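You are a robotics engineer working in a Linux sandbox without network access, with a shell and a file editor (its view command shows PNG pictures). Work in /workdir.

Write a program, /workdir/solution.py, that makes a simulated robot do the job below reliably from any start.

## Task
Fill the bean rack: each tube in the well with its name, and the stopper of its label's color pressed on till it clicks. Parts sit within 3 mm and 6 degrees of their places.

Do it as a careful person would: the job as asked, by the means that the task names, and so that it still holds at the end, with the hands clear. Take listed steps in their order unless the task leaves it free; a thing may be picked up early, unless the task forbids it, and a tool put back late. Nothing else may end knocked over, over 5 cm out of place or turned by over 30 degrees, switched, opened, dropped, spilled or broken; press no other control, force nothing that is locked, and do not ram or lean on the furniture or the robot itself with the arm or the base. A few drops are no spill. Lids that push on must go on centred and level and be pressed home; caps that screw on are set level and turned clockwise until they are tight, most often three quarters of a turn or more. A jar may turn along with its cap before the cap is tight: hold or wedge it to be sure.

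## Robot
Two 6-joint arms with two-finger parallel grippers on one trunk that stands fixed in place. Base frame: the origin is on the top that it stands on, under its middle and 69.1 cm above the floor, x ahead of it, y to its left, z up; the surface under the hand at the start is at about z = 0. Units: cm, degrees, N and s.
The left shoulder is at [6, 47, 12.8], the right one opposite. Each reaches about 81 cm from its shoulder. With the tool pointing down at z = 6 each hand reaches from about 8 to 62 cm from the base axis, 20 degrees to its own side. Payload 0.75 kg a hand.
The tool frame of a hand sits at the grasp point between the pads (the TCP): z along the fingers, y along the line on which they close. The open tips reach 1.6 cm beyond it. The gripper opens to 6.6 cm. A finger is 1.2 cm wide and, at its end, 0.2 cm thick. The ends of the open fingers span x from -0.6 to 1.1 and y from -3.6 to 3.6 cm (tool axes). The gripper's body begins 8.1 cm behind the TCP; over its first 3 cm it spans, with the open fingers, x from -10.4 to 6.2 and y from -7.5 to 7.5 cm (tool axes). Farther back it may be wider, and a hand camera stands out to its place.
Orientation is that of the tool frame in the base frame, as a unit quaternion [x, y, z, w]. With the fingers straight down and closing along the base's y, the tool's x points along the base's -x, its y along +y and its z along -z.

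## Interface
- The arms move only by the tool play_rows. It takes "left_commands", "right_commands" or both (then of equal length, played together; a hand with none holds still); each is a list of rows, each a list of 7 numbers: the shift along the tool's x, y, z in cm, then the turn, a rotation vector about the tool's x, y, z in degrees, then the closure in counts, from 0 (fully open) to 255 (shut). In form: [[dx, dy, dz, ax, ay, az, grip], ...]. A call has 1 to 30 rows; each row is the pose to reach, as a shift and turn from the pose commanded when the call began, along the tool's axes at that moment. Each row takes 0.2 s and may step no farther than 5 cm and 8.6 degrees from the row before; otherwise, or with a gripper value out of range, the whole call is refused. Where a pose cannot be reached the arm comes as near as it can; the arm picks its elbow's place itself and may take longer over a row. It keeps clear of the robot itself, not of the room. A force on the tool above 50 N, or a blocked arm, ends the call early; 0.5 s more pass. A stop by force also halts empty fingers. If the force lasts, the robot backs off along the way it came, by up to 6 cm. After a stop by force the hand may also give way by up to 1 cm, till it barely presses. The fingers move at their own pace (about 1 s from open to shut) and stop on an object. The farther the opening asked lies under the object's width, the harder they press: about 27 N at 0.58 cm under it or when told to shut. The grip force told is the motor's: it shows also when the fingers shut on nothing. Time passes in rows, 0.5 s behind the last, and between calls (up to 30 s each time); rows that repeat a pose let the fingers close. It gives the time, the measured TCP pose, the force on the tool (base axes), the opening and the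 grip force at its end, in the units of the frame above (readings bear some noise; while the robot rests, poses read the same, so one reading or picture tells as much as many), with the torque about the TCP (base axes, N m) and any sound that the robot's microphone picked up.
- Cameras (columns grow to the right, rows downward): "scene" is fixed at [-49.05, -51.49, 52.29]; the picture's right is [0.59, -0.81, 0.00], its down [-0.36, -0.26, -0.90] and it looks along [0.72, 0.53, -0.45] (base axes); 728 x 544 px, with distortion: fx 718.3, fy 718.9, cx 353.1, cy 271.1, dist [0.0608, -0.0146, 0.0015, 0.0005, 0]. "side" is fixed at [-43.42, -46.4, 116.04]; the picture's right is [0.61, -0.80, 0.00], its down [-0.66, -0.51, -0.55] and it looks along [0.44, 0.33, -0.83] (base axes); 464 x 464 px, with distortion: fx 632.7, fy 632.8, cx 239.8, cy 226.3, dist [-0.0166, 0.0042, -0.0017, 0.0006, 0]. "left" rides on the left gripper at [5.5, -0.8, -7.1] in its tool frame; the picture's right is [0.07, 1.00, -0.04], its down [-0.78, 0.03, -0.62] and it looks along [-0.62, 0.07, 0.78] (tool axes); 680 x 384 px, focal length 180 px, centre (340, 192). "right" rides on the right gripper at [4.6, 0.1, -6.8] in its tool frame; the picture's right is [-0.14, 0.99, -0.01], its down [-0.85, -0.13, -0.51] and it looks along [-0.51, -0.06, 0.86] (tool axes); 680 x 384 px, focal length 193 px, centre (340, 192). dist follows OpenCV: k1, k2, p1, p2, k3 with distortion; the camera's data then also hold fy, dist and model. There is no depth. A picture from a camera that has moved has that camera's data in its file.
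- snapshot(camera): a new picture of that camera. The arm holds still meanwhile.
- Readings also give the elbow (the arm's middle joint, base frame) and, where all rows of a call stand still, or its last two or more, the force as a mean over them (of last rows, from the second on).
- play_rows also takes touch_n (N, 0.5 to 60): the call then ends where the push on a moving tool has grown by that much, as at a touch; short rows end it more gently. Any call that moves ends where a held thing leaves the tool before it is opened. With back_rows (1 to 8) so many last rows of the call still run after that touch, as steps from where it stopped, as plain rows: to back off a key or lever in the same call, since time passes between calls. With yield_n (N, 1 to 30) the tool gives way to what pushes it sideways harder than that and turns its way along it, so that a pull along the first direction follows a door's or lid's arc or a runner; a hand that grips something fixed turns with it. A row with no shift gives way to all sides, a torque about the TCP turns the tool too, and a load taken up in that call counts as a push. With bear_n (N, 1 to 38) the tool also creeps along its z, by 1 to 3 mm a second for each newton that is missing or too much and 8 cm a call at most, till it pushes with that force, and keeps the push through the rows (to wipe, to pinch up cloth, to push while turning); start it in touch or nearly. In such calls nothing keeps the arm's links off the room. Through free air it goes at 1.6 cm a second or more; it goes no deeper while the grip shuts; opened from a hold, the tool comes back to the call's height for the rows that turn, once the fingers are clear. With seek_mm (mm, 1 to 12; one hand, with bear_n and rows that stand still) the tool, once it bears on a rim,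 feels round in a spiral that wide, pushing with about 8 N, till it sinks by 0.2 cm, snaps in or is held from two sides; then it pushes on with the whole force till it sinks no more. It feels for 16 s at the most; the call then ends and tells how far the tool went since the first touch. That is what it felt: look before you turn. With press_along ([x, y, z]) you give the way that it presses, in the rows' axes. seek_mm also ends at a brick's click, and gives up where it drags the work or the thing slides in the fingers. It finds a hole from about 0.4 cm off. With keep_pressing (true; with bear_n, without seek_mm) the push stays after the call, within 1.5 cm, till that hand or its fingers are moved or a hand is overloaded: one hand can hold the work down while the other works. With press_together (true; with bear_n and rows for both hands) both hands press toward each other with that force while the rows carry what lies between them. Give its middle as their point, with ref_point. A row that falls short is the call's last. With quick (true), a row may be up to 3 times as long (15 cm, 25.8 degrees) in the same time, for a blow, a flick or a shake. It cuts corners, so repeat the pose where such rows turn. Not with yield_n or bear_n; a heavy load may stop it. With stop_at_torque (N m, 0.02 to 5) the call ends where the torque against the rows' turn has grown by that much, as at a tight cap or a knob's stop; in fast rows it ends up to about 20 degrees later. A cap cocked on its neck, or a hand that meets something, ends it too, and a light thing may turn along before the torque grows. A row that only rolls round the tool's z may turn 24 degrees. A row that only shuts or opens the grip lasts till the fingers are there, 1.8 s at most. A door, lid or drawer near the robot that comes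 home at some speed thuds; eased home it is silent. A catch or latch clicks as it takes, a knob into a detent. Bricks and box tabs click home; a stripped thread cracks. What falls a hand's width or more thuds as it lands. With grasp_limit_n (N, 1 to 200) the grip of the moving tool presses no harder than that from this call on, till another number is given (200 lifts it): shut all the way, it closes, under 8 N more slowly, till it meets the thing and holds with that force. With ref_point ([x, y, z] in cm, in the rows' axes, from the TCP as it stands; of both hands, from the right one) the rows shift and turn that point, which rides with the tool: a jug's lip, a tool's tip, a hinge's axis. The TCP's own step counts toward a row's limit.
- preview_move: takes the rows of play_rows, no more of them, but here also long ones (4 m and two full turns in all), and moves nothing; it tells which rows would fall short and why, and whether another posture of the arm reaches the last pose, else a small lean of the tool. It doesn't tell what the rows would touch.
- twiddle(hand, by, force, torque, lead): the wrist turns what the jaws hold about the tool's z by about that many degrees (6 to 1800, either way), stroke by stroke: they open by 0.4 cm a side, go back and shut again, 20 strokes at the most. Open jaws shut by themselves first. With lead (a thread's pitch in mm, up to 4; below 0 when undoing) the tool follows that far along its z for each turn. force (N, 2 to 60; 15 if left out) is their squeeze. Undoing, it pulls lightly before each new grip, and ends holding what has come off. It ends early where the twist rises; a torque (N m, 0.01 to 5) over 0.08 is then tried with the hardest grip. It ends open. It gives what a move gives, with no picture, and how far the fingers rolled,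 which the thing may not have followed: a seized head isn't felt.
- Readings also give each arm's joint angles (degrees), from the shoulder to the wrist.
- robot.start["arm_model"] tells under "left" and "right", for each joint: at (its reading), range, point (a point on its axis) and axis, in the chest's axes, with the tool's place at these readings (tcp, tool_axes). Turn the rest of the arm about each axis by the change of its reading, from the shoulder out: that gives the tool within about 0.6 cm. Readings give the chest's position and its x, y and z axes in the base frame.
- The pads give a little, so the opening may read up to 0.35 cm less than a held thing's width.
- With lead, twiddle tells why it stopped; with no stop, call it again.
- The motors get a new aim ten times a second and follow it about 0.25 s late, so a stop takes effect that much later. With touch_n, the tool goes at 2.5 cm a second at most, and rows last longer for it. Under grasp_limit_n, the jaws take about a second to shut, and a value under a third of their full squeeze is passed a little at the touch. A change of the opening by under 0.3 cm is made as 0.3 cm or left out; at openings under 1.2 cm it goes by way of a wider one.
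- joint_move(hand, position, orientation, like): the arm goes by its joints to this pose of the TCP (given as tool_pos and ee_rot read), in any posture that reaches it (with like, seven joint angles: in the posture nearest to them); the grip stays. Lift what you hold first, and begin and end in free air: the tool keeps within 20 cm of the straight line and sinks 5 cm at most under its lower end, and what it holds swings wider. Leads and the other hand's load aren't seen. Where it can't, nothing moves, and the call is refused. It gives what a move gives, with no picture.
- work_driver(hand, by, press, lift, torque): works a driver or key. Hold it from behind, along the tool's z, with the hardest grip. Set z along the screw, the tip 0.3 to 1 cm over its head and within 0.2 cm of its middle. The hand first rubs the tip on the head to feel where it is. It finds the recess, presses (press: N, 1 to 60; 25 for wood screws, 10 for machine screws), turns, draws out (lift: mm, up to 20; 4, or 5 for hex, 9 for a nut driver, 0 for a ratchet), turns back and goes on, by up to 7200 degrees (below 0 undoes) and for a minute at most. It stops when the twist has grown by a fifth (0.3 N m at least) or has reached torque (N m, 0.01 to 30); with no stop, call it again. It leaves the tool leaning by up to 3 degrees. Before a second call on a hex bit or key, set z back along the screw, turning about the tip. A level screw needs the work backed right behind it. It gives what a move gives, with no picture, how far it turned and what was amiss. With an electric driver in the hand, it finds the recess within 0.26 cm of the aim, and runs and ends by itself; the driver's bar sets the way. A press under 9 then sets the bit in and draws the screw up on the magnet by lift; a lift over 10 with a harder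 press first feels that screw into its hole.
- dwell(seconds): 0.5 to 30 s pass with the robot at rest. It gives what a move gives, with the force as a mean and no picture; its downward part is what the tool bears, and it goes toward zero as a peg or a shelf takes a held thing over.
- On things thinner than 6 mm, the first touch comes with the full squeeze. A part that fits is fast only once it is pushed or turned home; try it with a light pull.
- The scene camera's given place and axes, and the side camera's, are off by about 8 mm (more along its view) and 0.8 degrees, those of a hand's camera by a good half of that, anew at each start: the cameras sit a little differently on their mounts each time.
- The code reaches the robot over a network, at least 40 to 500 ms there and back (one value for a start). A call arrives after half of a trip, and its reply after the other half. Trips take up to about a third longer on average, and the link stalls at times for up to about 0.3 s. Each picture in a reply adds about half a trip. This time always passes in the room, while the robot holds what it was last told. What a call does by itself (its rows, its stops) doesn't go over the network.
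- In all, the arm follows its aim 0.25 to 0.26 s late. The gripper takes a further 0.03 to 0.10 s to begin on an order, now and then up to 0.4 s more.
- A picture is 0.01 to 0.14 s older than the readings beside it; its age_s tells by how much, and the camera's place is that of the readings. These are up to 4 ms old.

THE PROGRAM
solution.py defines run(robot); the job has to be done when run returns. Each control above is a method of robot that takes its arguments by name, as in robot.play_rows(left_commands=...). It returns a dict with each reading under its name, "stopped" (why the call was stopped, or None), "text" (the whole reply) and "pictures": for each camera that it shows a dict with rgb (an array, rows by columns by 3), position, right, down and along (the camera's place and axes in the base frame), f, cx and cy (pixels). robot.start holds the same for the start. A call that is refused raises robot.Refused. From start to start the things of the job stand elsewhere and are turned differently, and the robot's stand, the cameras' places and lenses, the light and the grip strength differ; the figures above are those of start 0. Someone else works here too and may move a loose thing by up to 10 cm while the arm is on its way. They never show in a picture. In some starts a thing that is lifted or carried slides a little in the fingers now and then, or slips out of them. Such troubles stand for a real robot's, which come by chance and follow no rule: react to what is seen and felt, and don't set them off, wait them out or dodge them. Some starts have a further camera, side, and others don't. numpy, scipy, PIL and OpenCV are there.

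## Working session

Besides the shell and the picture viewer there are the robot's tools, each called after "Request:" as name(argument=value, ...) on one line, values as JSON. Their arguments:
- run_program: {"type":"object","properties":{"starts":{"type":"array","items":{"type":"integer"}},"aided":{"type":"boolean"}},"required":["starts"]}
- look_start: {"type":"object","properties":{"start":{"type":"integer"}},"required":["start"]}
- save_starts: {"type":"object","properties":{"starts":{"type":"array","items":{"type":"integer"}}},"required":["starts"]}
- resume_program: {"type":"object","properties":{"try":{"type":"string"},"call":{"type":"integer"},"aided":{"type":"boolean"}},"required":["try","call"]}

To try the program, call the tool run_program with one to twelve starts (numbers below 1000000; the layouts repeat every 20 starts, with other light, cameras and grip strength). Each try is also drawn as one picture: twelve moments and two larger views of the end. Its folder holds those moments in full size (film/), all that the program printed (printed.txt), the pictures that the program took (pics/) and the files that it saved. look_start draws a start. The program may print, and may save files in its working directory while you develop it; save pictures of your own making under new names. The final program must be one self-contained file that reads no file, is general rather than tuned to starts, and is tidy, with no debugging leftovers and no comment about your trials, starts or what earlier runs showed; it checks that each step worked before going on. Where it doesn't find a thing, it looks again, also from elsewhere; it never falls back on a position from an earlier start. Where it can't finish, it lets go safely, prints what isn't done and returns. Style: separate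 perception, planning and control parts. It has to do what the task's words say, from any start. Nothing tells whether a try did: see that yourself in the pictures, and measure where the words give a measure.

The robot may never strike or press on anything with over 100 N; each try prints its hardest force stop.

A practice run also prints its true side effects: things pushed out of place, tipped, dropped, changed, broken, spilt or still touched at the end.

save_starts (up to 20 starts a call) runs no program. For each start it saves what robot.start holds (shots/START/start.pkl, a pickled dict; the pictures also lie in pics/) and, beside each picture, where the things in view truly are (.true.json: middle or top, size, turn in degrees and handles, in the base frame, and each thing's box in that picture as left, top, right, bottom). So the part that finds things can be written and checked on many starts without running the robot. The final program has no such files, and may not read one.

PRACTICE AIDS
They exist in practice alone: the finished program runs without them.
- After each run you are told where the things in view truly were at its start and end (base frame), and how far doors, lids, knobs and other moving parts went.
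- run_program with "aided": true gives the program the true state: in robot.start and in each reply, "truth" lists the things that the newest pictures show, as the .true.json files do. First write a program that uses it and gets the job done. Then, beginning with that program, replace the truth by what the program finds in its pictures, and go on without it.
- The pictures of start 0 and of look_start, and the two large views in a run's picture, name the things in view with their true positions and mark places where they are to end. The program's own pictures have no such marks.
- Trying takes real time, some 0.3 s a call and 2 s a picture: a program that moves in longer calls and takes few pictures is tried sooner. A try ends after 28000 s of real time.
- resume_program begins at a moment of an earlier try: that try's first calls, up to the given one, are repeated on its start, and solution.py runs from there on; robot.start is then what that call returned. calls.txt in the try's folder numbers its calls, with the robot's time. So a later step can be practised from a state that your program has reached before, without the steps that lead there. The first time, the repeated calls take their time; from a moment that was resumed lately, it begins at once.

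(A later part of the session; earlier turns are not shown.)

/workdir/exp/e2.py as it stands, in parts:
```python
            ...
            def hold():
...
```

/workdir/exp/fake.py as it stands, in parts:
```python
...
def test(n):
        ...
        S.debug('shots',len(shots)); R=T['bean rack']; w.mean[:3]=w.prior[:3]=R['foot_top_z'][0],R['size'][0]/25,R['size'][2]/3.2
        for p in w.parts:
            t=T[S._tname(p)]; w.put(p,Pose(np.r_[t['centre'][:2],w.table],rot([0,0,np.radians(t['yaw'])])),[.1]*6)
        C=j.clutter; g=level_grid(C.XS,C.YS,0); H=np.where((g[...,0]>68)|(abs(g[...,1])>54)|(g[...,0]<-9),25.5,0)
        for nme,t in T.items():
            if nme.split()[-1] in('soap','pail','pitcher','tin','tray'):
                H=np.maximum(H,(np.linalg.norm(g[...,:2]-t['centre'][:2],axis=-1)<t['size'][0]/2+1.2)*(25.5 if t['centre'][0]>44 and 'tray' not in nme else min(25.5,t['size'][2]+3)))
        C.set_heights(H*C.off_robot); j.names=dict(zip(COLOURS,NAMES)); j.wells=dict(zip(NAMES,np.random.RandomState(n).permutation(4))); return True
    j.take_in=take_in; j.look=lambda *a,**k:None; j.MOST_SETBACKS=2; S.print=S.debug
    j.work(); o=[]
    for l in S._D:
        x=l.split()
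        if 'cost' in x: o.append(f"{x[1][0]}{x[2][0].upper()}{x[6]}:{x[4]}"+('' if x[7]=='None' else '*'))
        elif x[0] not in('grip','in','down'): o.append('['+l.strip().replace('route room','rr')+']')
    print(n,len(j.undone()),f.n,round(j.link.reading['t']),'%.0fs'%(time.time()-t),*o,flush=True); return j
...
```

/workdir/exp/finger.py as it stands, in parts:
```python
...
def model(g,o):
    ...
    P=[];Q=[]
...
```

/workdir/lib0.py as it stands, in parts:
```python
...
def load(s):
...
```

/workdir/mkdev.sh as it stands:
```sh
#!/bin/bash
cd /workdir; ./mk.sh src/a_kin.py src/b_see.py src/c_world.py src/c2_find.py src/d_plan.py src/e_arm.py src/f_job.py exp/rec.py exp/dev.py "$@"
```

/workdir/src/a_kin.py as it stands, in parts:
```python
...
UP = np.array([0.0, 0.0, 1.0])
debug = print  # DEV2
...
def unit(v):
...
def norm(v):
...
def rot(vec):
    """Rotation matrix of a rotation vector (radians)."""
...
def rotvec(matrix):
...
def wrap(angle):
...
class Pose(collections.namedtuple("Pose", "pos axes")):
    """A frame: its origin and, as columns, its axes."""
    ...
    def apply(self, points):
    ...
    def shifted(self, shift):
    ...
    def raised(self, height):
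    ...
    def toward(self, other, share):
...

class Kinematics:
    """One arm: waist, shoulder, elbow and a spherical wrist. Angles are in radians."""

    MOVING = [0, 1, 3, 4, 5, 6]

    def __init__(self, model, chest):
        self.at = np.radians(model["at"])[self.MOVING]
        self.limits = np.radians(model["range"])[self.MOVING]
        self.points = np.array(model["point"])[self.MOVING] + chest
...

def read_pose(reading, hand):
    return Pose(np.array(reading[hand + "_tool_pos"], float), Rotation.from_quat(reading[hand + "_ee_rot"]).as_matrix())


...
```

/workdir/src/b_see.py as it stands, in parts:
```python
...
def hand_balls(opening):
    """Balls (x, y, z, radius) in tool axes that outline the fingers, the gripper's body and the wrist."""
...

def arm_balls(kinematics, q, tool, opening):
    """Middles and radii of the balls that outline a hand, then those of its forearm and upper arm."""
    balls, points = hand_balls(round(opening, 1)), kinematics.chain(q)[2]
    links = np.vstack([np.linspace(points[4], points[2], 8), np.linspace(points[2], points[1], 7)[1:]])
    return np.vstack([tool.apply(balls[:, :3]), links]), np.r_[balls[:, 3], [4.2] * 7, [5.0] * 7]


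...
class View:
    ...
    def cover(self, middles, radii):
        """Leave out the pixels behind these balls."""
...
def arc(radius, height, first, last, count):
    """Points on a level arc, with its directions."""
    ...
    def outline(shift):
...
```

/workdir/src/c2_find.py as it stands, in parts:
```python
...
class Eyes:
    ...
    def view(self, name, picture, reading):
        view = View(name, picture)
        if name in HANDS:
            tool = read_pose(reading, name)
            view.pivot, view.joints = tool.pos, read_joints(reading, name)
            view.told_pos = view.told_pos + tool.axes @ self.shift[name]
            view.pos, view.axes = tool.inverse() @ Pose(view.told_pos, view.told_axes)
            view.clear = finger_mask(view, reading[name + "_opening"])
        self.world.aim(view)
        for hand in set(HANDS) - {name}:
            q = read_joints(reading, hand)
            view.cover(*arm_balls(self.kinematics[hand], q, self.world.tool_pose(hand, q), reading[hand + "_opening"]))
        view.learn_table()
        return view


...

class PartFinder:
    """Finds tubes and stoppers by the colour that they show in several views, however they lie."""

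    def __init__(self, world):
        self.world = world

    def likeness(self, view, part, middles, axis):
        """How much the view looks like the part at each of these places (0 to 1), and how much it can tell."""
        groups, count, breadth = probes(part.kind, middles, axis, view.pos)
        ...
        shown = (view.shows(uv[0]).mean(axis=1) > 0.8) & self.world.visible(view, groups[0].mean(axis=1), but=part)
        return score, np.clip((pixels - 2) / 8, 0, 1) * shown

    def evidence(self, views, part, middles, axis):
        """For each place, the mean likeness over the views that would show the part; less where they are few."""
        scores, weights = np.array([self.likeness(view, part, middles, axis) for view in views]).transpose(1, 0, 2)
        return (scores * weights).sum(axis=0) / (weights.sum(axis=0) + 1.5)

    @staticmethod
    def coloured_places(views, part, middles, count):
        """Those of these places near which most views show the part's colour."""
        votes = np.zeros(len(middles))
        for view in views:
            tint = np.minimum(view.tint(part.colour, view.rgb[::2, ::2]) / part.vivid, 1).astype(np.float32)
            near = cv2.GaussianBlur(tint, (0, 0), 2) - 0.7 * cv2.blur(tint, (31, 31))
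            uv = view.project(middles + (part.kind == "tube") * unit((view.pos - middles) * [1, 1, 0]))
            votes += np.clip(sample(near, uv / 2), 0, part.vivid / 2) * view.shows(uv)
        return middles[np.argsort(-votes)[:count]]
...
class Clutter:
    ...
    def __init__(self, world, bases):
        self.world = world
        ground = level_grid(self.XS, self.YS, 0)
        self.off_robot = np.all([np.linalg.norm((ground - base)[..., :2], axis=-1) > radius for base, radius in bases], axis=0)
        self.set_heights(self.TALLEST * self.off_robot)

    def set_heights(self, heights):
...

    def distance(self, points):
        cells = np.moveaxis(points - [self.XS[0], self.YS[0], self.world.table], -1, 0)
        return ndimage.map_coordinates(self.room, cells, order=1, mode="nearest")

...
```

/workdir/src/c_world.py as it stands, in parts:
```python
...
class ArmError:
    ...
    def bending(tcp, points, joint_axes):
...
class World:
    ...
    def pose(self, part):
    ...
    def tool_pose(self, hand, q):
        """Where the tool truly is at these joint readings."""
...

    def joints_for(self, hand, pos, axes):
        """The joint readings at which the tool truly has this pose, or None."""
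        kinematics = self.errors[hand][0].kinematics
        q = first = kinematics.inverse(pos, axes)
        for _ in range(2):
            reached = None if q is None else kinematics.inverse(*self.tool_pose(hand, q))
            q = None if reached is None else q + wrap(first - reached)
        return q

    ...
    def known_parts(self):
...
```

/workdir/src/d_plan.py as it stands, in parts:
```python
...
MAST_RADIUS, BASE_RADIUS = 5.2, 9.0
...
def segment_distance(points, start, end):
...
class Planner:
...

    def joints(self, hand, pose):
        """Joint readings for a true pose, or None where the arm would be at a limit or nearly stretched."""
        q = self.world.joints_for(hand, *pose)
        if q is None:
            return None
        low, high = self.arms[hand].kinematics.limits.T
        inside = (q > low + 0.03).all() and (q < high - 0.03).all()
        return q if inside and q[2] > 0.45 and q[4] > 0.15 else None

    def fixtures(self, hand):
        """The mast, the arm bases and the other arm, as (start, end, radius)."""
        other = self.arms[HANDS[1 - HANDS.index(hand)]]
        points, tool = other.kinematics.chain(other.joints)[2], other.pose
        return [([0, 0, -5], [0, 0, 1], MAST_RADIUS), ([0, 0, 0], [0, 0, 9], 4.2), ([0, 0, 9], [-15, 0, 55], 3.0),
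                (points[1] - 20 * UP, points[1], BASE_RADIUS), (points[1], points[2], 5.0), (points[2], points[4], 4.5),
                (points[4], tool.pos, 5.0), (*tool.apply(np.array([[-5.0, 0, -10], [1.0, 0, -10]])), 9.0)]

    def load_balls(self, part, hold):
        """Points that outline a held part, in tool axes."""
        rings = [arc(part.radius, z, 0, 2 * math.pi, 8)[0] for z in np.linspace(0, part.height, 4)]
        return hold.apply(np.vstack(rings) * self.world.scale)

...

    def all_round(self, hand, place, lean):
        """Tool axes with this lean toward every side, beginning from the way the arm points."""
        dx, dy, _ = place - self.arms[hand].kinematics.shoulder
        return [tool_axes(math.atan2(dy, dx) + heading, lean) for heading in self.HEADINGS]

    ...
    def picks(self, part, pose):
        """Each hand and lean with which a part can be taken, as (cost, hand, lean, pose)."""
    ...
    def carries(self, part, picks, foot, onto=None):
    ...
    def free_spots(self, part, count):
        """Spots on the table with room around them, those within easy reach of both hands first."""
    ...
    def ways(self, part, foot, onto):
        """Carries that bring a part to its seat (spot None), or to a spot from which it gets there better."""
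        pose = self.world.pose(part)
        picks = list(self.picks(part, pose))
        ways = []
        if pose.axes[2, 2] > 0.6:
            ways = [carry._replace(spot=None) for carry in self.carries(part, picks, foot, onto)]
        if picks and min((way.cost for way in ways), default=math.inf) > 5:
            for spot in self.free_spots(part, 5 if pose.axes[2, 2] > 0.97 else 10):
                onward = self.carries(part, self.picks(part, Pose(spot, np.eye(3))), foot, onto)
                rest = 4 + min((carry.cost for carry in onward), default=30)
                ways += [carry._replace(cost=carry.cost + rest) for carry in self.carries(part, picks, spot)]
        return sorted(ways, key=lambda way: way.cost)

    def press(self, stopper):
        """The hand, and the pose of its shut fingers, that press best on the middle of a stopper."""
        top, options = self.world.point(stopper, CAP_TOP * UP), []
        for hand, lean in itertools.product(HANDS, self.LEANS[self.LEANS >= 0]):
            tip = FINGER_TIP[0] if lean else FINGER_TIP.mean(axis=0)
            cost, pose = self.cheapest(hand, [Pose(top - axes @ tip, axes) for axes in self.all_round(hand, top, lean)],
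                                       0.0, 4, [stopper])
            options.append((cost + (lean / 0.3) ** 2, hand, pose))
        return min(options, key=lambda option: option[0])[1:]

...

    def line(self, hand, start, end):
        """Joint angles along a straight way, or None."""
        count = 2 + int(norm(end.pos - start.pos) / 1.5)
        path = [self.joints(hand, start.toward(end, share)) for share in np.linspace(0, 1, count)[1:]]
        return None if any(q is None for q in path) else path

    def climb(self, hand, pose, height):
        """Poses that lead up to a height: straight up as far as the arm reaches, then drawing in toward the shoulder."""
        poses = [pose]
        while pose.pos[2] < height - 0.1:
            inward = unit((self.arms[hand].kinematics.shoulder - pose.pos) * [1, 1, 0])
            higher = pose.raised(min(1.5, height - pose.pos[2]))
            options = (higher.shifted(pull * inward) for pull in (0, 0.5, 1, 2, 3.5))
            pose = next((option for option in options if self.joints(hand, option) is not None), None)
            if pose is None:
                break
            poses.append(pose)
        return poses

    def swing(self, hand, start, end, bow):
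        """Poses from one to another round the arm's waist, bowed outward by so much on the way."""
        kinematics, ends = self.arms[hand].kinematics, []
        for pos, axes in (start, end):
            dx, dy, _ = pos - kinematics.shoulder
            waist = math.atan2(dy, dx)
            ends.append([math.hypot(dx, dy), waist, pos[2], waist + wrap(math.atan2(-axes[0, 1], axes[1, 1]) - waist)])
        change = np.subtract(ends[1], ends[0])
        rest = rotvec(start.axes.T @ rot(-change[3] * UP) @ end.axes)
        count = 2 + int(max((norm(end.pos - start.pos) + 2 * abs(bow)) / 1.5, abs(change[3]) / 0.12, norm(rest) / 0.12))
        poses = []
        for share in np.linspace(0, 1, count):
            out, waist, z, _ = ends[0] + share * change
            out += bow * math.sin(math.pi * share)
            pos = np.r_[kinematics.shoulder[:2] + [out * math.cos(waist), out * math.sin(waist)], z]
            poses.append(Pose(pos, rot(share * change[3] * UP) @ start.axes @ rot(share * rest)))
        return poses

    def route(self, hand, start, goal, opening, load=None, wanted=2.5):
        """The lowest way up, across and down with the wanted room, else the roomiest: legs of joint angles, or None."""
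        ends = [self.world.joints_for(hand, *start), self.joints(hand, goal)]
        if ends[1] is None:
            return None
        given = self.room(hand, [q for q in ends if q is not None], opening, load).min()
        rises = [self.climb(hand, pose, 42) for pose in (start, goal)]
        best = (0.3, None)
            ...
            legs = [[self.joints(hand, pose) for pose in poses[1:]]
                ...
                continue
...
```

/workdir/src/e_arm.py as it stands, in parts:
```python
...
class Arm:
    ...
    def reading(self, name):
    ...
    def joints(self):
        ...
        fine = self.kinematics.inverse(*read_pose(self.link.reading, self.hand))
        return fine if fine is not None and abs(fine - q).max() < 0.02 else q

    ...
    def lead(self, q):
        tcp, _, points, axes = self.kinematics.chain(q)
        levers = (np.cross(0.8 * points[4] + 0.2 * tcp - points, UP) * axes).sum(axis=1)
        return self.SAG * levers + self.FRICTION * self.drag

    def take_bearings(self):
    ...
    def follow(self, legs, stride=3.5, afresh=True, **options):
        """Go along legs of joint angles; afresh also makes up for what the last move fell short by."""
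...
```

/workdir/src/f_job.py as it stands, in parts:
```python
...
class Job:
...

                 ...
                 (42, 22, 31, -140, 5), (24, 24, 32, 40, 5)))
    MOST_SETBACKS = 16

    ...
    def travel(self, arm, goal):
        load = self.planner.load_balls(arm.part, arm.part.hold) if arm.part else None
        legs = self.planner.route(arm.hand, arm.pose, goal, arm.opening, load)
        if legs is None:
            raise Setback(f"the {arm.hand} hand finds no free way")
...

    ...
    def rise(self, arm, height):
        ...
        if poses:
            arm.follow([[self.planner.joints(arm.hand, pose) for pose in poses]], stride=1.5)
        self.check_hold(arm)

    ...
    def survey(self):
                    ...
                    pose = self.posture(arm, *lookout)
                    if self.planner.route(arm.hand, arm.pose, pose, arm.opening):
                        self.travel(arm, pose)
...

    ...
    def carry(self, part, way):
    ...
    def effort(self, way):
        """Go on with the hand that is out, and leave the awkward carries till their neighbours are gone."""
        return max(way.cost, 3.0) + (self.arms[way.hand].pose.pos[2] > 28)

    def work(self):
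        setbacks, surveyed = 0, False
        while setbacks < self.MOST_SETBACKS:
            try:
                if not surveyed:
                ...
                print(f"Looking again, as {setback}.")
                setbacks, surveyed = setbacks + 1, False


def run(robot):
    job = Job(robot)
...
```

```bash
cd /workdir && export OPENBLAS_NUM_THREADS=1 && python - <<'E'
s=open('src/a_kin.py').read()
a=s.index('class Kinematics'); b=s.index('def read_pose')
s=s[:a]+'''def stacked(poses):
    return Pose(*map(np.array, zip(*poses)))


class Kinematics:
    """One arm: waist, shoulder, elbow and a spherical wrist. Angles are in radians; arguments may be stacks."""

    MOVING = [0, 1, 3, 4, 5, 6]

    def __init__(self, model, chest):
        self.limits = np.radians(model["range"])[self.MOVING]
        self.set_joints(np.array(model["tcp"]) + chest, Rotation.from_matrix(np.transpose(model["tool_axes"])).as_matrix(),
                        np.array(model["point"])[self.MOVING] + chest, unit(np.array(model["axis"])[self.MOVING]))
        tcp, tool, points, axes = self.chain(-np.radians(model["at"])[self.MOVING])
        points[2:, :2] = tcp[:2] = points[2, 0], points[1, 1]
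        self.set_joints(tcp, np.round(tool), points, np.round(axes))
        self.shoulder, upper = points[1], points[2] - points[1]
        self.upper, self.upper_bend = norm(upper), math.atan2(upper[0], upper[2])
        self.fore, self.hand = norm(points[4] - points[2]), norm(tcp - points[4])

    def set_joints(self, tcp, tool, points, axes):
        self.links, self.tool, self.axes = np.diff(np.vstack([np.zeros(3), points, tcp]), axis=0), tool, axes
        self.crosses = np.cross(np.eye(3), axes[:, None])

    def turns(self, q):
        angles, crosses = q[..., None, None], self.crosses[:q.shape[-1]]
        return np.eye(3) + np.sin(angles) * crosses + (1 - np.cos(angles)) * (crosses @ crosses)

    def chain(self, q):
        """TCP, tool axes, and a point and the axis of each joint."""
        turns, turn, place = self.turns(q), np.eye(3), self.links[0]
        points, axes = np.empty(q.shape + (3,)), np.empty(q.shape + (3,))
        for i in range(6):
            turn = turn @ turns[..., i, :, :]
            points[..., i, :], axes[..., i, :] = place, turn @ self.axes[i]
            place = place + turn @ self.links[i + 1]
        return place, turn @ self.tool, points, axes

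    def forward(self, q):
        return Pose(*self.chain(q)[:2])

    def jacobian(self, q):
        """Shift (cm) and turn of the tool for each joint's turn, in base axes."""
        tcp, _, points, axes = self.chain(q)
        return np.vstack([np.cross(axes, tcp - points).T, axes.T])

    def levers(self, q):
        """The lever (cm) with which the hand's weight turns each joint."""
        tcp, _, points, axes = self.chain(q)
        weight = (0.75 * points[..., 4, :] + 0.25 * tcp)[..., None, :] - points
        return weight[..., 0] * axes[..., 1] - weight[..., 1] * axes[..., 0]

    def inverse(self, pos, axes):
        """Elbow-up joint angles for a tool pose; not a number where it is out of reach."""
        dx, dy, dz = np.moveaxis(pos - self.hand * axes[..., 2] - self.shoulder, -1, 0)
        out, signs = np.hypot(dx, dy), self.axes.sum(axis=1)
        cosine = (out * out + dz * dz - self.upper ** 2 - self.fore ** 2) / (2 * self.upper * self.fore)
        bend = np.arccos(np.where(abs(cosine) < 1, cosine, np.nan))
        upper = np.arctan2(out, dz) - np.arctan2(self.fore * np.sin(bend), self.upper + self.fore * cosine)
        arm = np.stack([np.arctan2(dy, dx), upper - self.upper_bend, bend + self.upper_bend], -1) * signs[:3]
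        waist, shoulder, elbow = np.moveaxis(self.turns(arm), -3, 0)
        rest = np.moveaxis((waist @ shoulder @ elbow).swapaxes(-1, -2) @ axes @ self.tool.T, (-2, -1), (0, 1))
        wrist = [np.arctan2(rest[1, 2], rest[0, 2]), np.arccos(np.clip(rest[2, 2], -1, 1)), np.arctan2(rest[2, 1], -rest[2, 0])]
        return np.concatenate([arm, np.stack(wrist, -1) * signs[3:]], -1)


'''+s[b:]
open('src/a_kin.py','w').write(s)
s=open('src/b_see.py').read()
a=s.index('def arm_balls'); b=s.index('# ====',a)
s=s[:a]+'''def arm_balls(kinematics, q, tool, balls):
    """Middles and radii, in the base frame, of these balls on the tool, then of the forearm and the upper arm."""
    elbow_to_wrist = kinematics.chain(q)[2][..., [4, 2, 1], :]
    shares = np.vstack([np.linspace([1, 0, 0], [0, 1, 0], 8), np.linspace([0, 1, 0], [0, 0, 1], 7)[1:]])
    on_tool = tool.pos[..., None, :] + balls[:, :3] @ tool.axes.swapaxes(-1, -2)
    return np.concatenate([on_tool, shares @ elbow_to_wrist], axis=-2), np.r_[balls[:, 3], [4.2] * 7, [5.0] * 7]


'''.replace('elbow_to_wrist','joints')+s[b:]
open('src/b_see.py','w').write(s)
s=open('src/c2_find.py').read()
s=s.replace('''            view.cover(*arm_balls(self.kinematics[hand], q, self.world.tool_pose(hand, q), reading[hand + "_opening"]))''',
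'''            balls = hand_balls(round(reading[hand + "_opening"], 1))
            view.cover(*arm_balls(self.kinematics[hand], q, self.world.tool_pose(hand, q), balls))''')
open('src/c2_find.py','w').write(s)
s=open('src/c_world.py').read()
a=s.index('    @staticmethod\n    def bending'); b=s.index('class Part')
s=s[:a]+'''    def bending(self, q):
        return self.kinematics.levers(q)[..., None] * np.eye(6)[:, [1, 2, 4]] / 30

    def true_pose(self, values, q):
        tcp, axes = self.kinematics.forward(q + values[6:12] + self.bending(q) @ values[12:15])
        base, shoulder = rot(values[3:6]), self.kinematics.shoulder
        return Pose(shoulder + values[:3] + (tcp + axes @ values[15:18] - shoulder) @ base.T, base @ axes)

    def of_view(self, values, view):
        """Shift and turn from the told to the true camera pose, and their slopes."""
        told, true = self.kinematics.forward(view.joints), self.true_pose(values, view.joints)
        jacobian, slopes = self.kinematics.jacobian(view.joints), np.eye(6, len(values))
        slopes[:3, 3:6] = np.cross(np.eye(3), told.pos - self.kinematics.shoulder).T
        slopes[:, 6:12], slopes[:, 12:15] = jacobian, jacobian @ self.bending(view.joints)
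        slopes[:3, 15:18] = slopes[3:, 18:] = told.axes
        return np.r_[true.pos - told.pos, rotvec(true.axes @ rot(values[18:]) @ told.axes.T)], slopes


'''+s[b:]
a=s.index('    def joints_for'); b=s.index('    def distance')
s=s[:a]+'''    def joints_for(self, hand, pose):
        """The joint readings at which the tool truly has this pose."""
        kinematics = self.errors[hand][0].kinematics
        q = first = kinematics.inverse(*pose)
        for _ in range(2):
            q = q + wrap(first - kinematics.inverse(*self.tool_pose(hand, q)))
        return q

'''+s[b:]
open('src/c_world.py','w').write(s)
s=open('src/e_arm.py').read()
s=s.replace("fine is not None and ","").replace('''        tcp, _, points, axes = self.kinematics.chain(q)
        levers = (np.cross(0.8 * points[4] + 0.2 * tcp - points, UP) * axes).sum(axis=1)
        return self.SAG * levers + self.FRICTION * self.drag
''','''        return self.FRICTION * self.drag - self.SAG * self.kinematics.levers(q)
''')
open('src/e_arm.py','w').write(s)
s=open('src/d_plan.py').read()
a=s.index('    def joints('); b=s.index('    def fixtures')
s=s[:a]+'''    def joints(self, hand, poses):
        """Joint readings for true poses, and whether the arm is then off its limits and not nearly stretched."""
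        q = self.world.joints_for(hand, stacked(poses))
        low, high = self.arms[hand].kinematics.limits.T
        return q, ((q > low + 0.03) & (q < high - 0.03)).all(axis=1) & (q[:, 2] > 0.45) & (q[:, 4] > 0.15)

'''+s[b:]
a=s.index('    def load_balls('); b=s.index('    def all_round')
s=s[:a]+'''    def outline(self, opening, load=None):
        """Balls that outline a hand and the part that it holds, in tool axes."""
        balls = hand_balls(round(opening, 1))
        if load:
            rings = np.vstack([arc(load.radius, z, 0, 2 * math.pi, 8)[0] for z in np.linspace(0, load.height, 4)])
            balls = np.vstack([balls, np.pad(load.hold.apply(rings * self.world.scale), ((0, 0), (0, 1)))])
        return balls

    def room(self, hand, path, balls, ignore=()):
        """For each set of joint angles, the least gap between the arm with these balls and everything else."""
        world, kinematics = self.world, self.arms[hand].kinematics
        points, radii = arm_balls(kinematics, path, world.tool_pose(hand, path), balls)
        points, radii = points[:, :-5], radii[:-5]
        gaps = [segment_distance(points, start, end) - radius for start, end, radius in self.fixtures(hand)]
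        gaps += [world.distance(part, points) for part in world.known_parts() if part not in ignore and not part.hold]
        gaps.append(self.clutter.distance(points))
        gaps.append(np.where(radii > 0, points[..., 2] - world.table + 0.5, np.inf))
        own_base = segment_distance(points, kinematics.shoulder - 20 * UP, kinematics.shoulder - 3 * UP) - BASE_RADIUS
        gaps.append(np.where(radii < 2, own_base, np.inf))
        return (np.min(gaps, axis=0) - radii).min(axis=1)

    def cheapest(self, hand, poses, opening, rise, ignore):
        """Of these poses, the one that the hand takes up best when it comes down by rise: (cost, pose)."""
        if not poses:
            return math.inf, None
        q, reached = self.joints(hand, poses + [pose.raised(rise) for pose in poses])
        usable = np.flatnonzero(reached.reshape(2, -1).all(axis=0))
        if not len(usable):
            return math.inf, None
        room = self.room(hand, q[np.r_[usable, usable + len(poses)]], self.outline(opening), ignore).reshape(2, -1).min(axis=0)
        angles = np.degrees(q[usable])
        cost = (np.interp(room, [0.2, 0.6, 1.2, 2.0, 4.0], [20, 6, 1.5, 0.5, 0], left=math.inf)
                + np.interp(angles[:, 2], [26, 40, 60], [4, 1, 0]) + np.interp(angles[:, 4], [10, 30], [3, 0])
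                + 0.3 * (angles[:, 5] / 90) ** 2 + (angles[:, 3] / 60) ** 2)
        return cost.min(), poses[usable[cost.argmin()]] if cost.min() < math.inf else None

'''+s[b:]
a=s.index('        if picks and min((way.cost'); b=s.index('    def press(')
s=s[:a]+'''        if picks and min((way.cost for way in ways), default=math.inf) > 5:
            upright = pose.axes[2, 2] > 0.97
            for spot in self.free_spots(part, 10):
                onward = self.carries(part, self.picks(part, Pose(spot, np.eye(3))), foot, onto)
                rest = 4 + min((carry.cost for carry in onward), default=math.inf if upright else 30)
                ways += [carry._replace(cost=carry.cost + rest) for carry in self.carries(part, picks, spot)]
                if any(way.cost < 6 for way in ways):
                    break
        return sorted((way for way in ways if way.cost < math.inf), key=lambda way: way.cost)

'''+s[b:]
a=s.index('    def line(')
s=s[:a]+'''    def line(self, hand, start, end):
        """Joint angles along a straight way, or None."""
        shares = np.linspace(0, 1, 2 + int(norm(end.pos - start.pos) / 1.5))[1:]
        path, _ = self.joints(hand, [start.toward(end, share) for share in shares])
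        return path if np.isfinite(path).all() else None

    def climb(self, hand, pose, height):
        """Poses that lead up to a height: straight up as far as the arm reaches, then along the edge of its reach."""
        inward = unit((self.arms[hand].kinematics.shoulder - pose.pos) * [1, 1, 0])
        poses, steps = [pose], math.ceil((height - pose.pos[2] - 0.1) / 1.5)
        for _ in range(steps):
            higher = poses[-1].raised((height - pose.pos[2]) / steps)
            options = [higher.shifted(pull * inward) for pull in (0, 0.5, 1, 2, 3.5, -1, -2)]
            reached = self.joints(hand, options)[1]
            if not reached.any():
                break
            poses.append(options[reached.argmax()])
        return poses

'''+s[s.index('    def swing('):s.index('    def route(')]+'''    def route(self, hand, start, goal, balls, wanted=2.5):
        """The lowest way up, across and down with the wanted room, else the roomiest: legs of joint angles, or None."""
        if not self.joints(hand, [goal])[1].all():
            return None
        rises = [self.climb(hand, pose, 42) for pose in (start, goal)]
        paths = [self.joints(hand, poses)[0] for poses in rises]
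        paths[0][0] = self.arms[hand].joints
        rooms = [self.room(hand, path, balls) for path in paths]
        most, legs = 0.2, None
        for height, bow in itertools.product(np.arange(min(start.pos[2], goal.pos[2]), 44, 3), (0, -7, -15, 7)):
            tops = [sum(pose.pos[2] < height + 0.7 for pose in poses[1:]) for poses in rises]
            across, reached = self.joints(hand, self.swing(hand, rises[0][tops[0]], rises[1][tops[1]], bow)[1:])
            if not reached.all() or abs(np.diff(across, axis=0)).max(initial=0) > 0.6:
                continue
            room = self.room(hand, across, balls).min()
            for beside, top in zip(rooms, tops):
                if beside[:top + 1].min() < beside[0] - 0.3:
                    room = min(room, beside[:top + 1].min())
            if room > most + 0.1:
                most, legs = room, [leg for leg in (paths[0][1:tops[0] + 1], across, paths[1][:tops[1]][::-1]) if len(leg)]
            if room >= wanted:
                break
        if most < 2: debug("   route room", round(most, 2))  # DEV2
        return legs
'''
open('src/d_plan.py','w').write(s)
s=open('src/f_job.py').read()
s=s.replace('''        load = self.planner.load_balls(arm.part, arm.part.hold) if arm.part else None
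        legs = self.planner.route(arm.hand, arm.pose, goal, arm.opening, load)
''','''        legs = self.planner.route(arm.hand, arm.pose, goal, self.planner.outline(arm.opening, arm.part))
''').replace("arm.follow([[self.planner.joints(arm.hand, pose) for pose in poses]], stride=1.5)","arm.follow([self.planner.joints(arm.hand, poses)[0]], stride=1.5)")
s=s.replace("if self.planner.route(arm.hand, arm.pose, pose, arm.opening):","if self.planner.route(arm.hand, arm.pose, pose, self.planner.outline(arm.opening)):")
s=s.replace('''        """Go on with the hand that is out, and leave the awkward carries till their neighbours are gone."""
        return max(way.cost, 3.0) + (self.arms[way.hand].pose.pos[2] > 28)''','''        """Far-leaning carries go while the rack is empty, cramped ones last; else the hand that is out goes on."""
        return max(way.cost, 6.0) - 2 * (way.place_axes[2, 0] < -0.45) + (self.arms[way.hand].pose.pos[2] > 28)''')
s=s.replace("        while setbacks < self.MOST_SETBACKS:\n","        for _ in range(self.MOST_STEPS):\n").replace("setbacks, surveyed = setbacks + 1, False\n","setbacks, surveyed = setbacks + 1, False\n                if setbacks >= self.MOST_SETBACKS:\n                    return\n").replace("MOST_SETBACKS = 16","MOST_STEPS, MOST_SETBACKS = 60, 16")
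open('src/f_job.py','w').write(s)
s=open('src/c2_find.py').read()
s=s.replace("self.set_heights(self.TALLEST * self.off_robot)","self.set_heights(self.TALLEST * ndimage.binary_erosion(self.off_robot, iterations=3, border_value=1))")
open('src/c2_find.py','w').write(s)
E
sed -i 's/j.MOST_SETBACKS=2;/j.MOST_SETBACKS=2; j.MOST_STEPS=20;/' exp/fake.py
./mkdev.sh; (timeout 400 python exp/fake.py $(seq 0 9) > tmp/a.txt 2>&1 &  timeout 400 python exp/fake.py $(seq 10 18) > tmp/b.txt 2>&1; wait); sed 's/\[shots 14\]//' tmp/a.txt tmp/b.txt | cut -c1-260
```

```text
1947 solution.py
0 0 179 398 9s  tL30:3.4 tL40:4.6 tL20:2.9 tR0:6.0* tR0:0.3 sR-15:0.5 sR0:0.2 sR20:1.1 sR10:1.5
1 0 194 433 15s  tL20:2.3 tL0:0.1 tR0:5.5* tR-15:1.6 tR10:0.7 sR0:0.9 sR20:2.4 sR20:1.3 sL-15:7.1* sL0:0.5
2 0 176 385 9s  tL10:0.3 tL20:1.6 tL-15:1.0 tR10:10.8* tR0:0.3 sR20:2.0 sR10:0.3 sR10:0.5 sR20:1.5
3 0 180 412 12s  tR0:0.8 tR30:2.4 tR10:0.8 tR0:0.2 sR0:0.2 sR-15:2.6 sL-15:5.9* sL20:2.0 sL20:1.9
4 0 192 418 11s  tL0:0.0 tL10:0.4 tL0:0.6 tR-15:5.9* tR20:2.0 sR30:3.5 sR20:1.2 sR20:0.9 sL-15:5.6* sL10:0.9
5 0 164 369 8s  tR30:2.3 tR30:2.6 tR10:1.1 tR10:1.6 sR20:2.0 sR20:1.2 sR20:1.6 sL-15:1.6
6 0 162 356 5s  tL30:3.3 tL0:0.1 tL0:0.6 tL20:2.0 sL40:4.9 sL10:0.5 sL0:0.7 sL0:0.1
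7 5 264 553 18s  tR0:0.0 tR20:2.1 tR0:0.5 tL0:5.8* tL10:6.4* tL10:4.6* tL10:7.7* tL10:4.6* tL10:7.7* tL10:4.6* tL10:7.7* tL10:4.6* tL10:7.7* tL10:4.6* tL10:7.7* tL10:4.6* tL10:7.7* tL10:4.6* tL10:7.7* tL10:4.6*
8 0 189 409 9s  tR0:0.0 tR20:1.0 tR0:0.8 tL0:4.6* tL0:0.4 sL30:3.1 sL30:3.1 sL10:0.5 sR0:5.6* sR0:0.2
9 0 191 410 7s  tL0:0.1 tL0:0.3 tR40:5.8 tL0:5.5* tL0:0.5 sL20:1.5 sL10:1.2 sL10:0.3 sR10:5.2* sR10:1.0
10 0 189 412 12s  tR0:0.4 tR30:2.1 tR0:0.9 tL0:6.6* tL10:0.6 sL30:2.5 sL20:1.4 sL10:0.5 sR0:7.0* sR0:0.2
11 0 176 378 10s  tR20:0.8 tR10:0.5 tL0:11.4* tL0:0.1 tL0:0.2 sL0:0.5 sL10:0.4 sR40:5.1 sR30:3.5
12 0 177 391 8s  tL0:0.2 tL40:3.8 tL0:0.4 tL10:1.2 [rr 1.98] sL40:5.4 sL30:3.6 sR-15:5.9* sR20:1.4 sR10:1.7
13 0 162 350 4s  tR30:3.1 tR40:4.0 tR0:0.5 tR10:0.7 sR20:1.3 sR10:0.7 sR0:0.3 sR-15:1.2
14 8 0 0 0s [rr 0.2] [Looking again, as the right hand finds no free way.] [rr 0.2] [Looking again, as the right hand finds no free way.]
15 5 261 516 20s  tL30:2.8 tL20:0.9 tL10:0.4 tL10:10.7* tL20:8.5* tL10:6.3* tL10:6.2* tL20:5.2* tL20:5.7* tL20:5.2* tL20:5.7* tL20:5.2* tL20:5.7* tL20:5.2* tL20:5.7* tL20:5.2* tL20:5.7* tL20:5.2* tL20:5.7* tL20:5.2*
16 0 162 350 5s  tR10:0.2 tR40:5.4 tR10:0.2 tR10:0.8 sR10:2.5 sR0:0.1 sR0:0.2 sR0:0.2
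17 0 188 398 7s  tL0:0.0 tL30:2.0 tL0:0.4 tR0:5.5* tR0:0.3 sR30:3.0 sR20:1.8 sR0:0.2 sL0:4.3* sL20:1.2
18 0 175 382 9s  tR30:2.5 tR0:0.3 tR0:0.2 tR10:0.5 sR40:5.2 sR0:0.6 sR0:0.2 sL-15:4.9* sL40:7.0
```

```bash
cd /workdir && ls && wc -l src/*.py && cat src/d_plan.py
```

```text
__pycache__
exp
lib0.py
mk.sh
mkdev.sh
pics
runs
shots
solution.py
src
start0
tmp
  147 src/a_kin.py
  399 src/b_see.py
  348 src/c2_find.py
  271 src/c_world.py
  234 src/d_plan.py
  136 src/e_arm.py
  373 src/f_job.py
 1908 total
from c2_find import *  # DEV

# =============================================================================
# Planning
# =============================================================================

FULL_OPENING, RELEASE_OPENING = 6.6, 5.2
FINGER_TIP = np.array([[0.78, 0, 1.6], [-0.2, 0, 1.6]])
MAST_RADIUS, BASE_RADIUS = 5.2, 9.0

# A way to carry a part: the hand's pose at the pick, and its axes and the part's foot at the place.
Carry = collections.namedtuple("Carry", "cost hand pick place_axes spot")


def segment_distance(points, start, end):
    way = np.subtract(end, start)
    share = np.clip((points - start) @ way / (way @ way), 0, 1)
    return np.linalg.norm(points - start - share[..., None] * way, axis=-1)


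class Planner:
    """Chooses hands, grips and routes that the arms can reach and that keep clear of things."""

    HEADINGS = np.radians(np.arange(-150, 151, 15))
    LEANS = np.radians([0, 10, 20, 30, 40, -15])
    TURNING_LEANS = np.radians([0, 20, 40, 52, 62, 75, -20, -40])

    def __init__(self, world, clutter, arms):
        self.world, self.clutter, self.arms = world, clutter, arms

    # ---- reach and room

    def joints(self, hand, poses):
        """Joint readings for true poses, and whether the arm is then off its limits and not nearly stretched."""
        q = self.world.joints_for(hand, stacked(poses))
        low, high = self.arms[hand].kinematics.limits.T
        return q, ((q > low + 0.03) & (q < high - 0.03)).all(axis=1) & (q[:, 2] > 0.45) & (q[:, 4] > 0.15)

    def fixtures(self, hand):
        """The mast, the arm bases and the other arm, as (start, end, radius)."""
        other = self.arms[HANDS[1 - HANDS.index(hand)]]
        points, tool = other.kinematics.chain(other.joints)[2], other.pose
        return [([0, 0, -5], [0, 0, 1], MAST_RADIUS), ([0, 0, 0], [0, 0, 9], 4.2), ([0, 0, 9], [-15, 0, 55], 3.0),
                (points[1] - 20 * UP, points[1], BASE_RADIUS), (points[1], points[2], 5.0), (points[2], points[4], 4.5),
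                (points[4], tool.pos, 5.0), (*tool.apply(np.array([[-5.0, 0, -10], [1.0, 0, -10]])), 9.0)]

    def outline(self, opening, load=None):
        """Balls that outline a hand and the part that it holds, in tool axes."""
        balls = hand_balls(round(opening, 1))
        if load:
            rings = np.vstack([arc(load.radius, z, 0, 2 * math.pi, 8)[0] for z in np.linspace(0, load.height, 4)])
            balls = np.vstack([balls, np.pad(load.hold.apply(rings * self.world.scale), ((0, 0), (0, 1)))])
        return balls

    def room(self, hand, path, balls, ignore=()):
        """For each set of joint angles, the least gap between the arm with these balls and everything else."""
        world, kinematics = self.world, self.arms[hand].kinematics
        points, radii = arm_balls(kinematics, path, world.tool_pose(hand, path), balls)
        points, radii = points[:, :-5], radii[:-5]
        gaps = [segment_distance(points, start, end) - radius for start, end, radius in self.fixtures(hand)]
        gaps += [world.distance(part, points) for part in world.known_parts() if part not in ignore and not part.hold]
        gaps.append(self.clutter.distance(points))
        gaps.append(np.where(radii > 0, points[..., 2] - world.table + 0.5, np.inf))
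        own_base = segment_distance(points, kinematics.shoulder - 20 * UP, kinematics.shoulder - 3 * UP) - BASE_RADIUS
        gaps.append(np.where(radii < 2, own_base, np.inf))
        return (np.min(gaps, axis=0) - radii).min(axis=1)

    def cheapest(self, hand, poses, opening, rise, ignore):
        """Of these poses, the one that the hand takes up best when it comes down by rise: (cost, pose)."""
        if not poses:
            return math.inf, None
        q, reached = self.joints(hand, poses + [pose.raised(rise) for pose in poses])
        usable = np.flatnonzero(reached.reshape(2, -1).all(axis=0))
        if not len(usable):
            return math.inf, None
        room = self.room(hand, q[np.r_[usable, usable + len(poses)]], self.outline(opening), ignore).reshape(2, -1).min(axis=0)
        angles = np.degrees(q[usable])
        cost = (np.interp(room, [0.2, 0.6, 1.2, 2.0, 4.0], [20, 6, 1.5, 0.5, 0], left=math.inf)
                + np.interp(angles[:, 2], [26, 40, 60], [4, 1, 0]) + np.interp(angles[:, 4], [10, 30], [3, 0])
                + 0.3 * (angles[:, 5] / 90) ** 2 + (angles[:, 3] / 60) ** 2)
        return cost.min(), poses[usable[cost.argmin()]] if cost.min() < math.inf else None

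    def all_round(self, hand, place, lean):
        """Tool axes with this lean toward every side, beginning from the way the arm points."""
        dx, dy, _ = place - self.arms[hand].kinematics.shoulder
        return [tool_axes(math.atan2(dy, dx) + heading, lean) for heading in self.HEADINGS]

    # ---- grips

    def grip_point(self, part, pose):
        """The point on a part's axis at which the pads take it."""
        height = TUBE_HEIGHT - 2.1 if part.kind == "tube" else part.middle + 0.05
        return pose.apply(height * self.world.scale[2] * UP)

    def grip(self, part, point, axes):
        """The pose with these axes that has the pads at the point and the tips off the table."""
        pose = Pose(point - axes @ [0.2, 0, 0.3 if part.kind == "tube" else 0.85], axes)
        return pose.raised(max(0.0, self.world.table + 0.35 - pose.apply(FINGER_TIP)[:, 2].min()))

    def pick(self, hand, part, pose, lean):
        """The best way to take a part with the fingers at this angle to its axis: (cost, pose)."""
        point, axis = self.grip_point(part, pose), pose.axes[:, 2]
        if abs(axis[2]) > 0.97:
            options = self.all_round(hand, point, lean if axis[2] > 0 else lean - math.pi / 2)
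        else:
            across = unit(np.cross(axis, UP))
            options = [np.c_[np.cross(y, axis), y, axis] @ tool_axes(0, lean) for y in (across, -across)]
        grips = [self.grip(part, point, axes) for axes in options if axes[2, 2] < -0.55]
        return self.cheapest(hand, grips, FULL_OPENING, 6, [part])

    def place(self, hand, part, foot, lean, onto=None):
        """The best way to hold a part upright on this spot with the fingers leaning so: (cost, axes)."""
        point = self.grip_point(part, Pose(foot, np.eye(3)))
        grips = [self.grip(part, point, axes) for axes in self.all_round(hand, point, lean)]
        cost, pose = self.cheapest(hand, grips, RELEASE_OPENING, 8 if part.kind == "tube" else 5, [part, onto])
        return cost, pose and pose.axes

    def picks(self, part, pose):
        """Each hand and lean with which a part can be taken, as (cost, hand, lean, pose)."""
        upright = pose.axes[2, 2] > 0.97
        for hand, lean in itertools.product(HANDS, self.LEANS if upright else self.TURNING_LEANS):
            cost, pick = self.pick(hand, part, pose, lean)
            if pick:
                yield cost + (lean / (0.4 if upright else 0.8)) ** 2, hand, lean, pick

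    def carries(self, part, picks, foot, onto=None):
        for pick_cost, hand, lean, pick in picks:
            cost, axes = self.place(hand, part, foot, lean, onto)
            if axes is not None:
                yield Carry(pick_cost + cost, hand, pick, axes, foot)

    def free_spots(self, part, count):
        """Spots on the table with room around them, those within easy reach of both hands first."""
        world = self.world
        spots = level_grid(np.arange(12.0, 48, 2), np.arange(-30.0, 31, 2), world.table).reshape(-1, 3)
        gaps = [world.distance(other, spots + UP) for other in world.known_parts() if other is not part]
        room = np.min(gaps + [self.clutter.distance(spots + UP), np.hypot(*spots[:, :2].T) - 8], axis=0)
        reach = np.max([np.linalg.norm((spots - arm.kinematics.shoulder)[:, :2], axis=1) for arm in self.arms.values()], axis=0)
        chosen = []
        for k in np.argsort(0.5 * np.maximum(reach, 52) - np.minimum(room, 8)):
            if room[k] > 4 and len(chosen) < count and all(norm(spots[k] - other) > 7 for other in chosen):
                chosen.append(spots[k])
        return chosen

    def ways(self, part, foot, onto):
        """Carries that bring a part to its seat (spot None), or to a spot from which it gets there better."""
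        pose = self.world.pose(part)
        picks = list(self.picks(part, pose))
        ways = []
        if pose.axes[2, 2] > 0.6:
            ways = [carry._replace(spot=None) for carry in self.carries(part, picks, foot, onto)]
        if picks and min((way.cost for way in ways), default=math.inf) > 5:
            upright = pose.axes[2, 2] > 0.97
            for spot in self.free_spots(part, 10):
                onward = self.carries(part, self.picks(part, Pose(spot, np.eye(3))), foot, onto)
                rest = 4 + min((carry.cost for carry in onward), default=math.inf if upright else 30)
                ways += [carry._replace(cost=carry.cost + rest) for carry in self.carries(part, picks, spot)]
                if any(way.cost < 6 for way in ways):
                    break
        return sorted((way for way in ways if way.cost < math.inf), key=lambda way: way.cost)

    def press(self, stopper):
        """The hand, and the pose of its shut fingers, that press best on the middle of a stopper."""
        top, options = self.world.point(stopper, CAP_TOP * UP), []
        for hand, lean in itertools.product(HANDS, self.LEANS[self.LEANS >= 0]):
            tip = FINGER_TIP[0] if lean else FINGER_TIP.mean(axis=0)
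            cost, pose = self.cheapest(hand, [Pose(top - axes @ tip, axes) for axes in self.all_round(hand, top, lean)],
                                       0.0, 4, [stopper])
            options.append((cost + (lean / 0.3) ** 2, hand, pose))
        return min(options, key=lambda option: option[0])[1:]

    # ---- routes

    def line(self, hand, start, end):
        """Joint angles along a straight way, or None."""
        shares = np.linspace(0, 1, 2 + int(norm(end.pos - start.pos) / 1.5))[1:]
        path, _ = self.joints(hand, [start.toward(end, share) for share in shares])
        return path if np.isfinite(path).all() else None

    def climb(self, hand, pose, height):
        """Poses that lead up to a height: straight up as far as the arm reaches, then along the edge of its reach."""
        inward = unit((self.arms[hand].kinematics.shoulder - pose.pos) * [1, 1, 0])
        poses, steps = [pose], math.ceil((height - pose.pos[2] - 0.1) / 1.5)
        for _ in range(steps):
            higher = poses[-1].raised((height - pose.pos[2]) / steps)
            options = [higher.shifted(pull * inward) for pull in (0, 0.5, 1, 2, 3.5, -1, -2)]
            reached = self.joints(hand, options)[1]
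            if not reached.any():
                break
            poses.append(options[reached.argmax()])
        return poses

    def swing(self, hand, start, end, bow):
        """Poses from one to another round the arm's waist, bowed outward by so much on the way."""
        kinematics, ends = self.arms[hand].kinematics, []
        for pos, axes in (start, end):
            dx, dy, _ = pos - kinematics.shoulder
            waist = math.atan2(dy, dx)
            ends.append([math.hypot(dx, dy), waist, pos[2], waist + wrap(math.atan2(-axes[0, 1], axes[1, 1]) - waist)])
        change = np.subtract(ends[1], ends[0])
        rest = rotvec(start.axes.T @ rot(-change[3] * UP) @ end.axes)
        count = 2 + int(max((norm(end.pos - start.pos) + 2 * abs(bow)) / 1.5, abs(change[3]) / 0.12, norm(rest) / 0.12))
        poses = []
        for share in np.linspace(0, 1, count):
            out, waist, z, _ = ends[0] + share * change
            out += bow * math.sin(math.pi * share)
            pos = np.r_[kinematics.shoulder[:2] + [out * math.cos(waist), out * math.sin(waist)], z]
            poses.append(Pose(pos, rot(share * change[3] * UP) @ start.axes @ rot(share * rest)))
        return poses

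    def route(self, hand, start, goal, balls, wanted=2.5):
        """The lowest way up, across and down with the wanted room, else the roomiest: legs of joint angles, or None."""
        if not self.joints(hand, [goal])[1].all():
            return None
        rises = [self.climb(hand, pose, 42) for pose in (start, goal)]
        paths = [self.joints(hand, poses)[0] for poses in rises]
        paths[0][0] = self.arms[hand].joints
        rooms = [self.room(hand, path, balls) for path in paths]
        most, legs = 0.2, None
        for height, bow in itertools.product(np.arange(min(start.pos[2], goal.pos[2]), 44, 3), (0, -7, -15, 7)):
            tops = [sum(pose.pos[2] < height + 0.7 for pose in poses[1:]) for poses in rises]
            across, reached = self.joints(hand, self.swing(hand, rises[0][tops[0]], rises[1][tops[1]], bow)[1:])
            if not reached.all() or abs(np.diff(across, axis=0)).max(initial=0) > 0.6:
                continue
            room = self.room(hand, across, balls).min()
            for beside, top in zip(rooms, tops):
                if beside[:top + 1].min() < beside[0] - 0.3:
                    room = min(room, beside[:top + 1].min())
            if room > most + 0.1:
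                most, legs = room, [leg for leg in (paths[0][1:tops[0] + 1], across, paths[1][:tops[1]][::-1]) if len(leg)]
            if room >= wanted:
                break
        if most < 2: debug("   route room", round(most, 2))  # DEV2
        return legs
```

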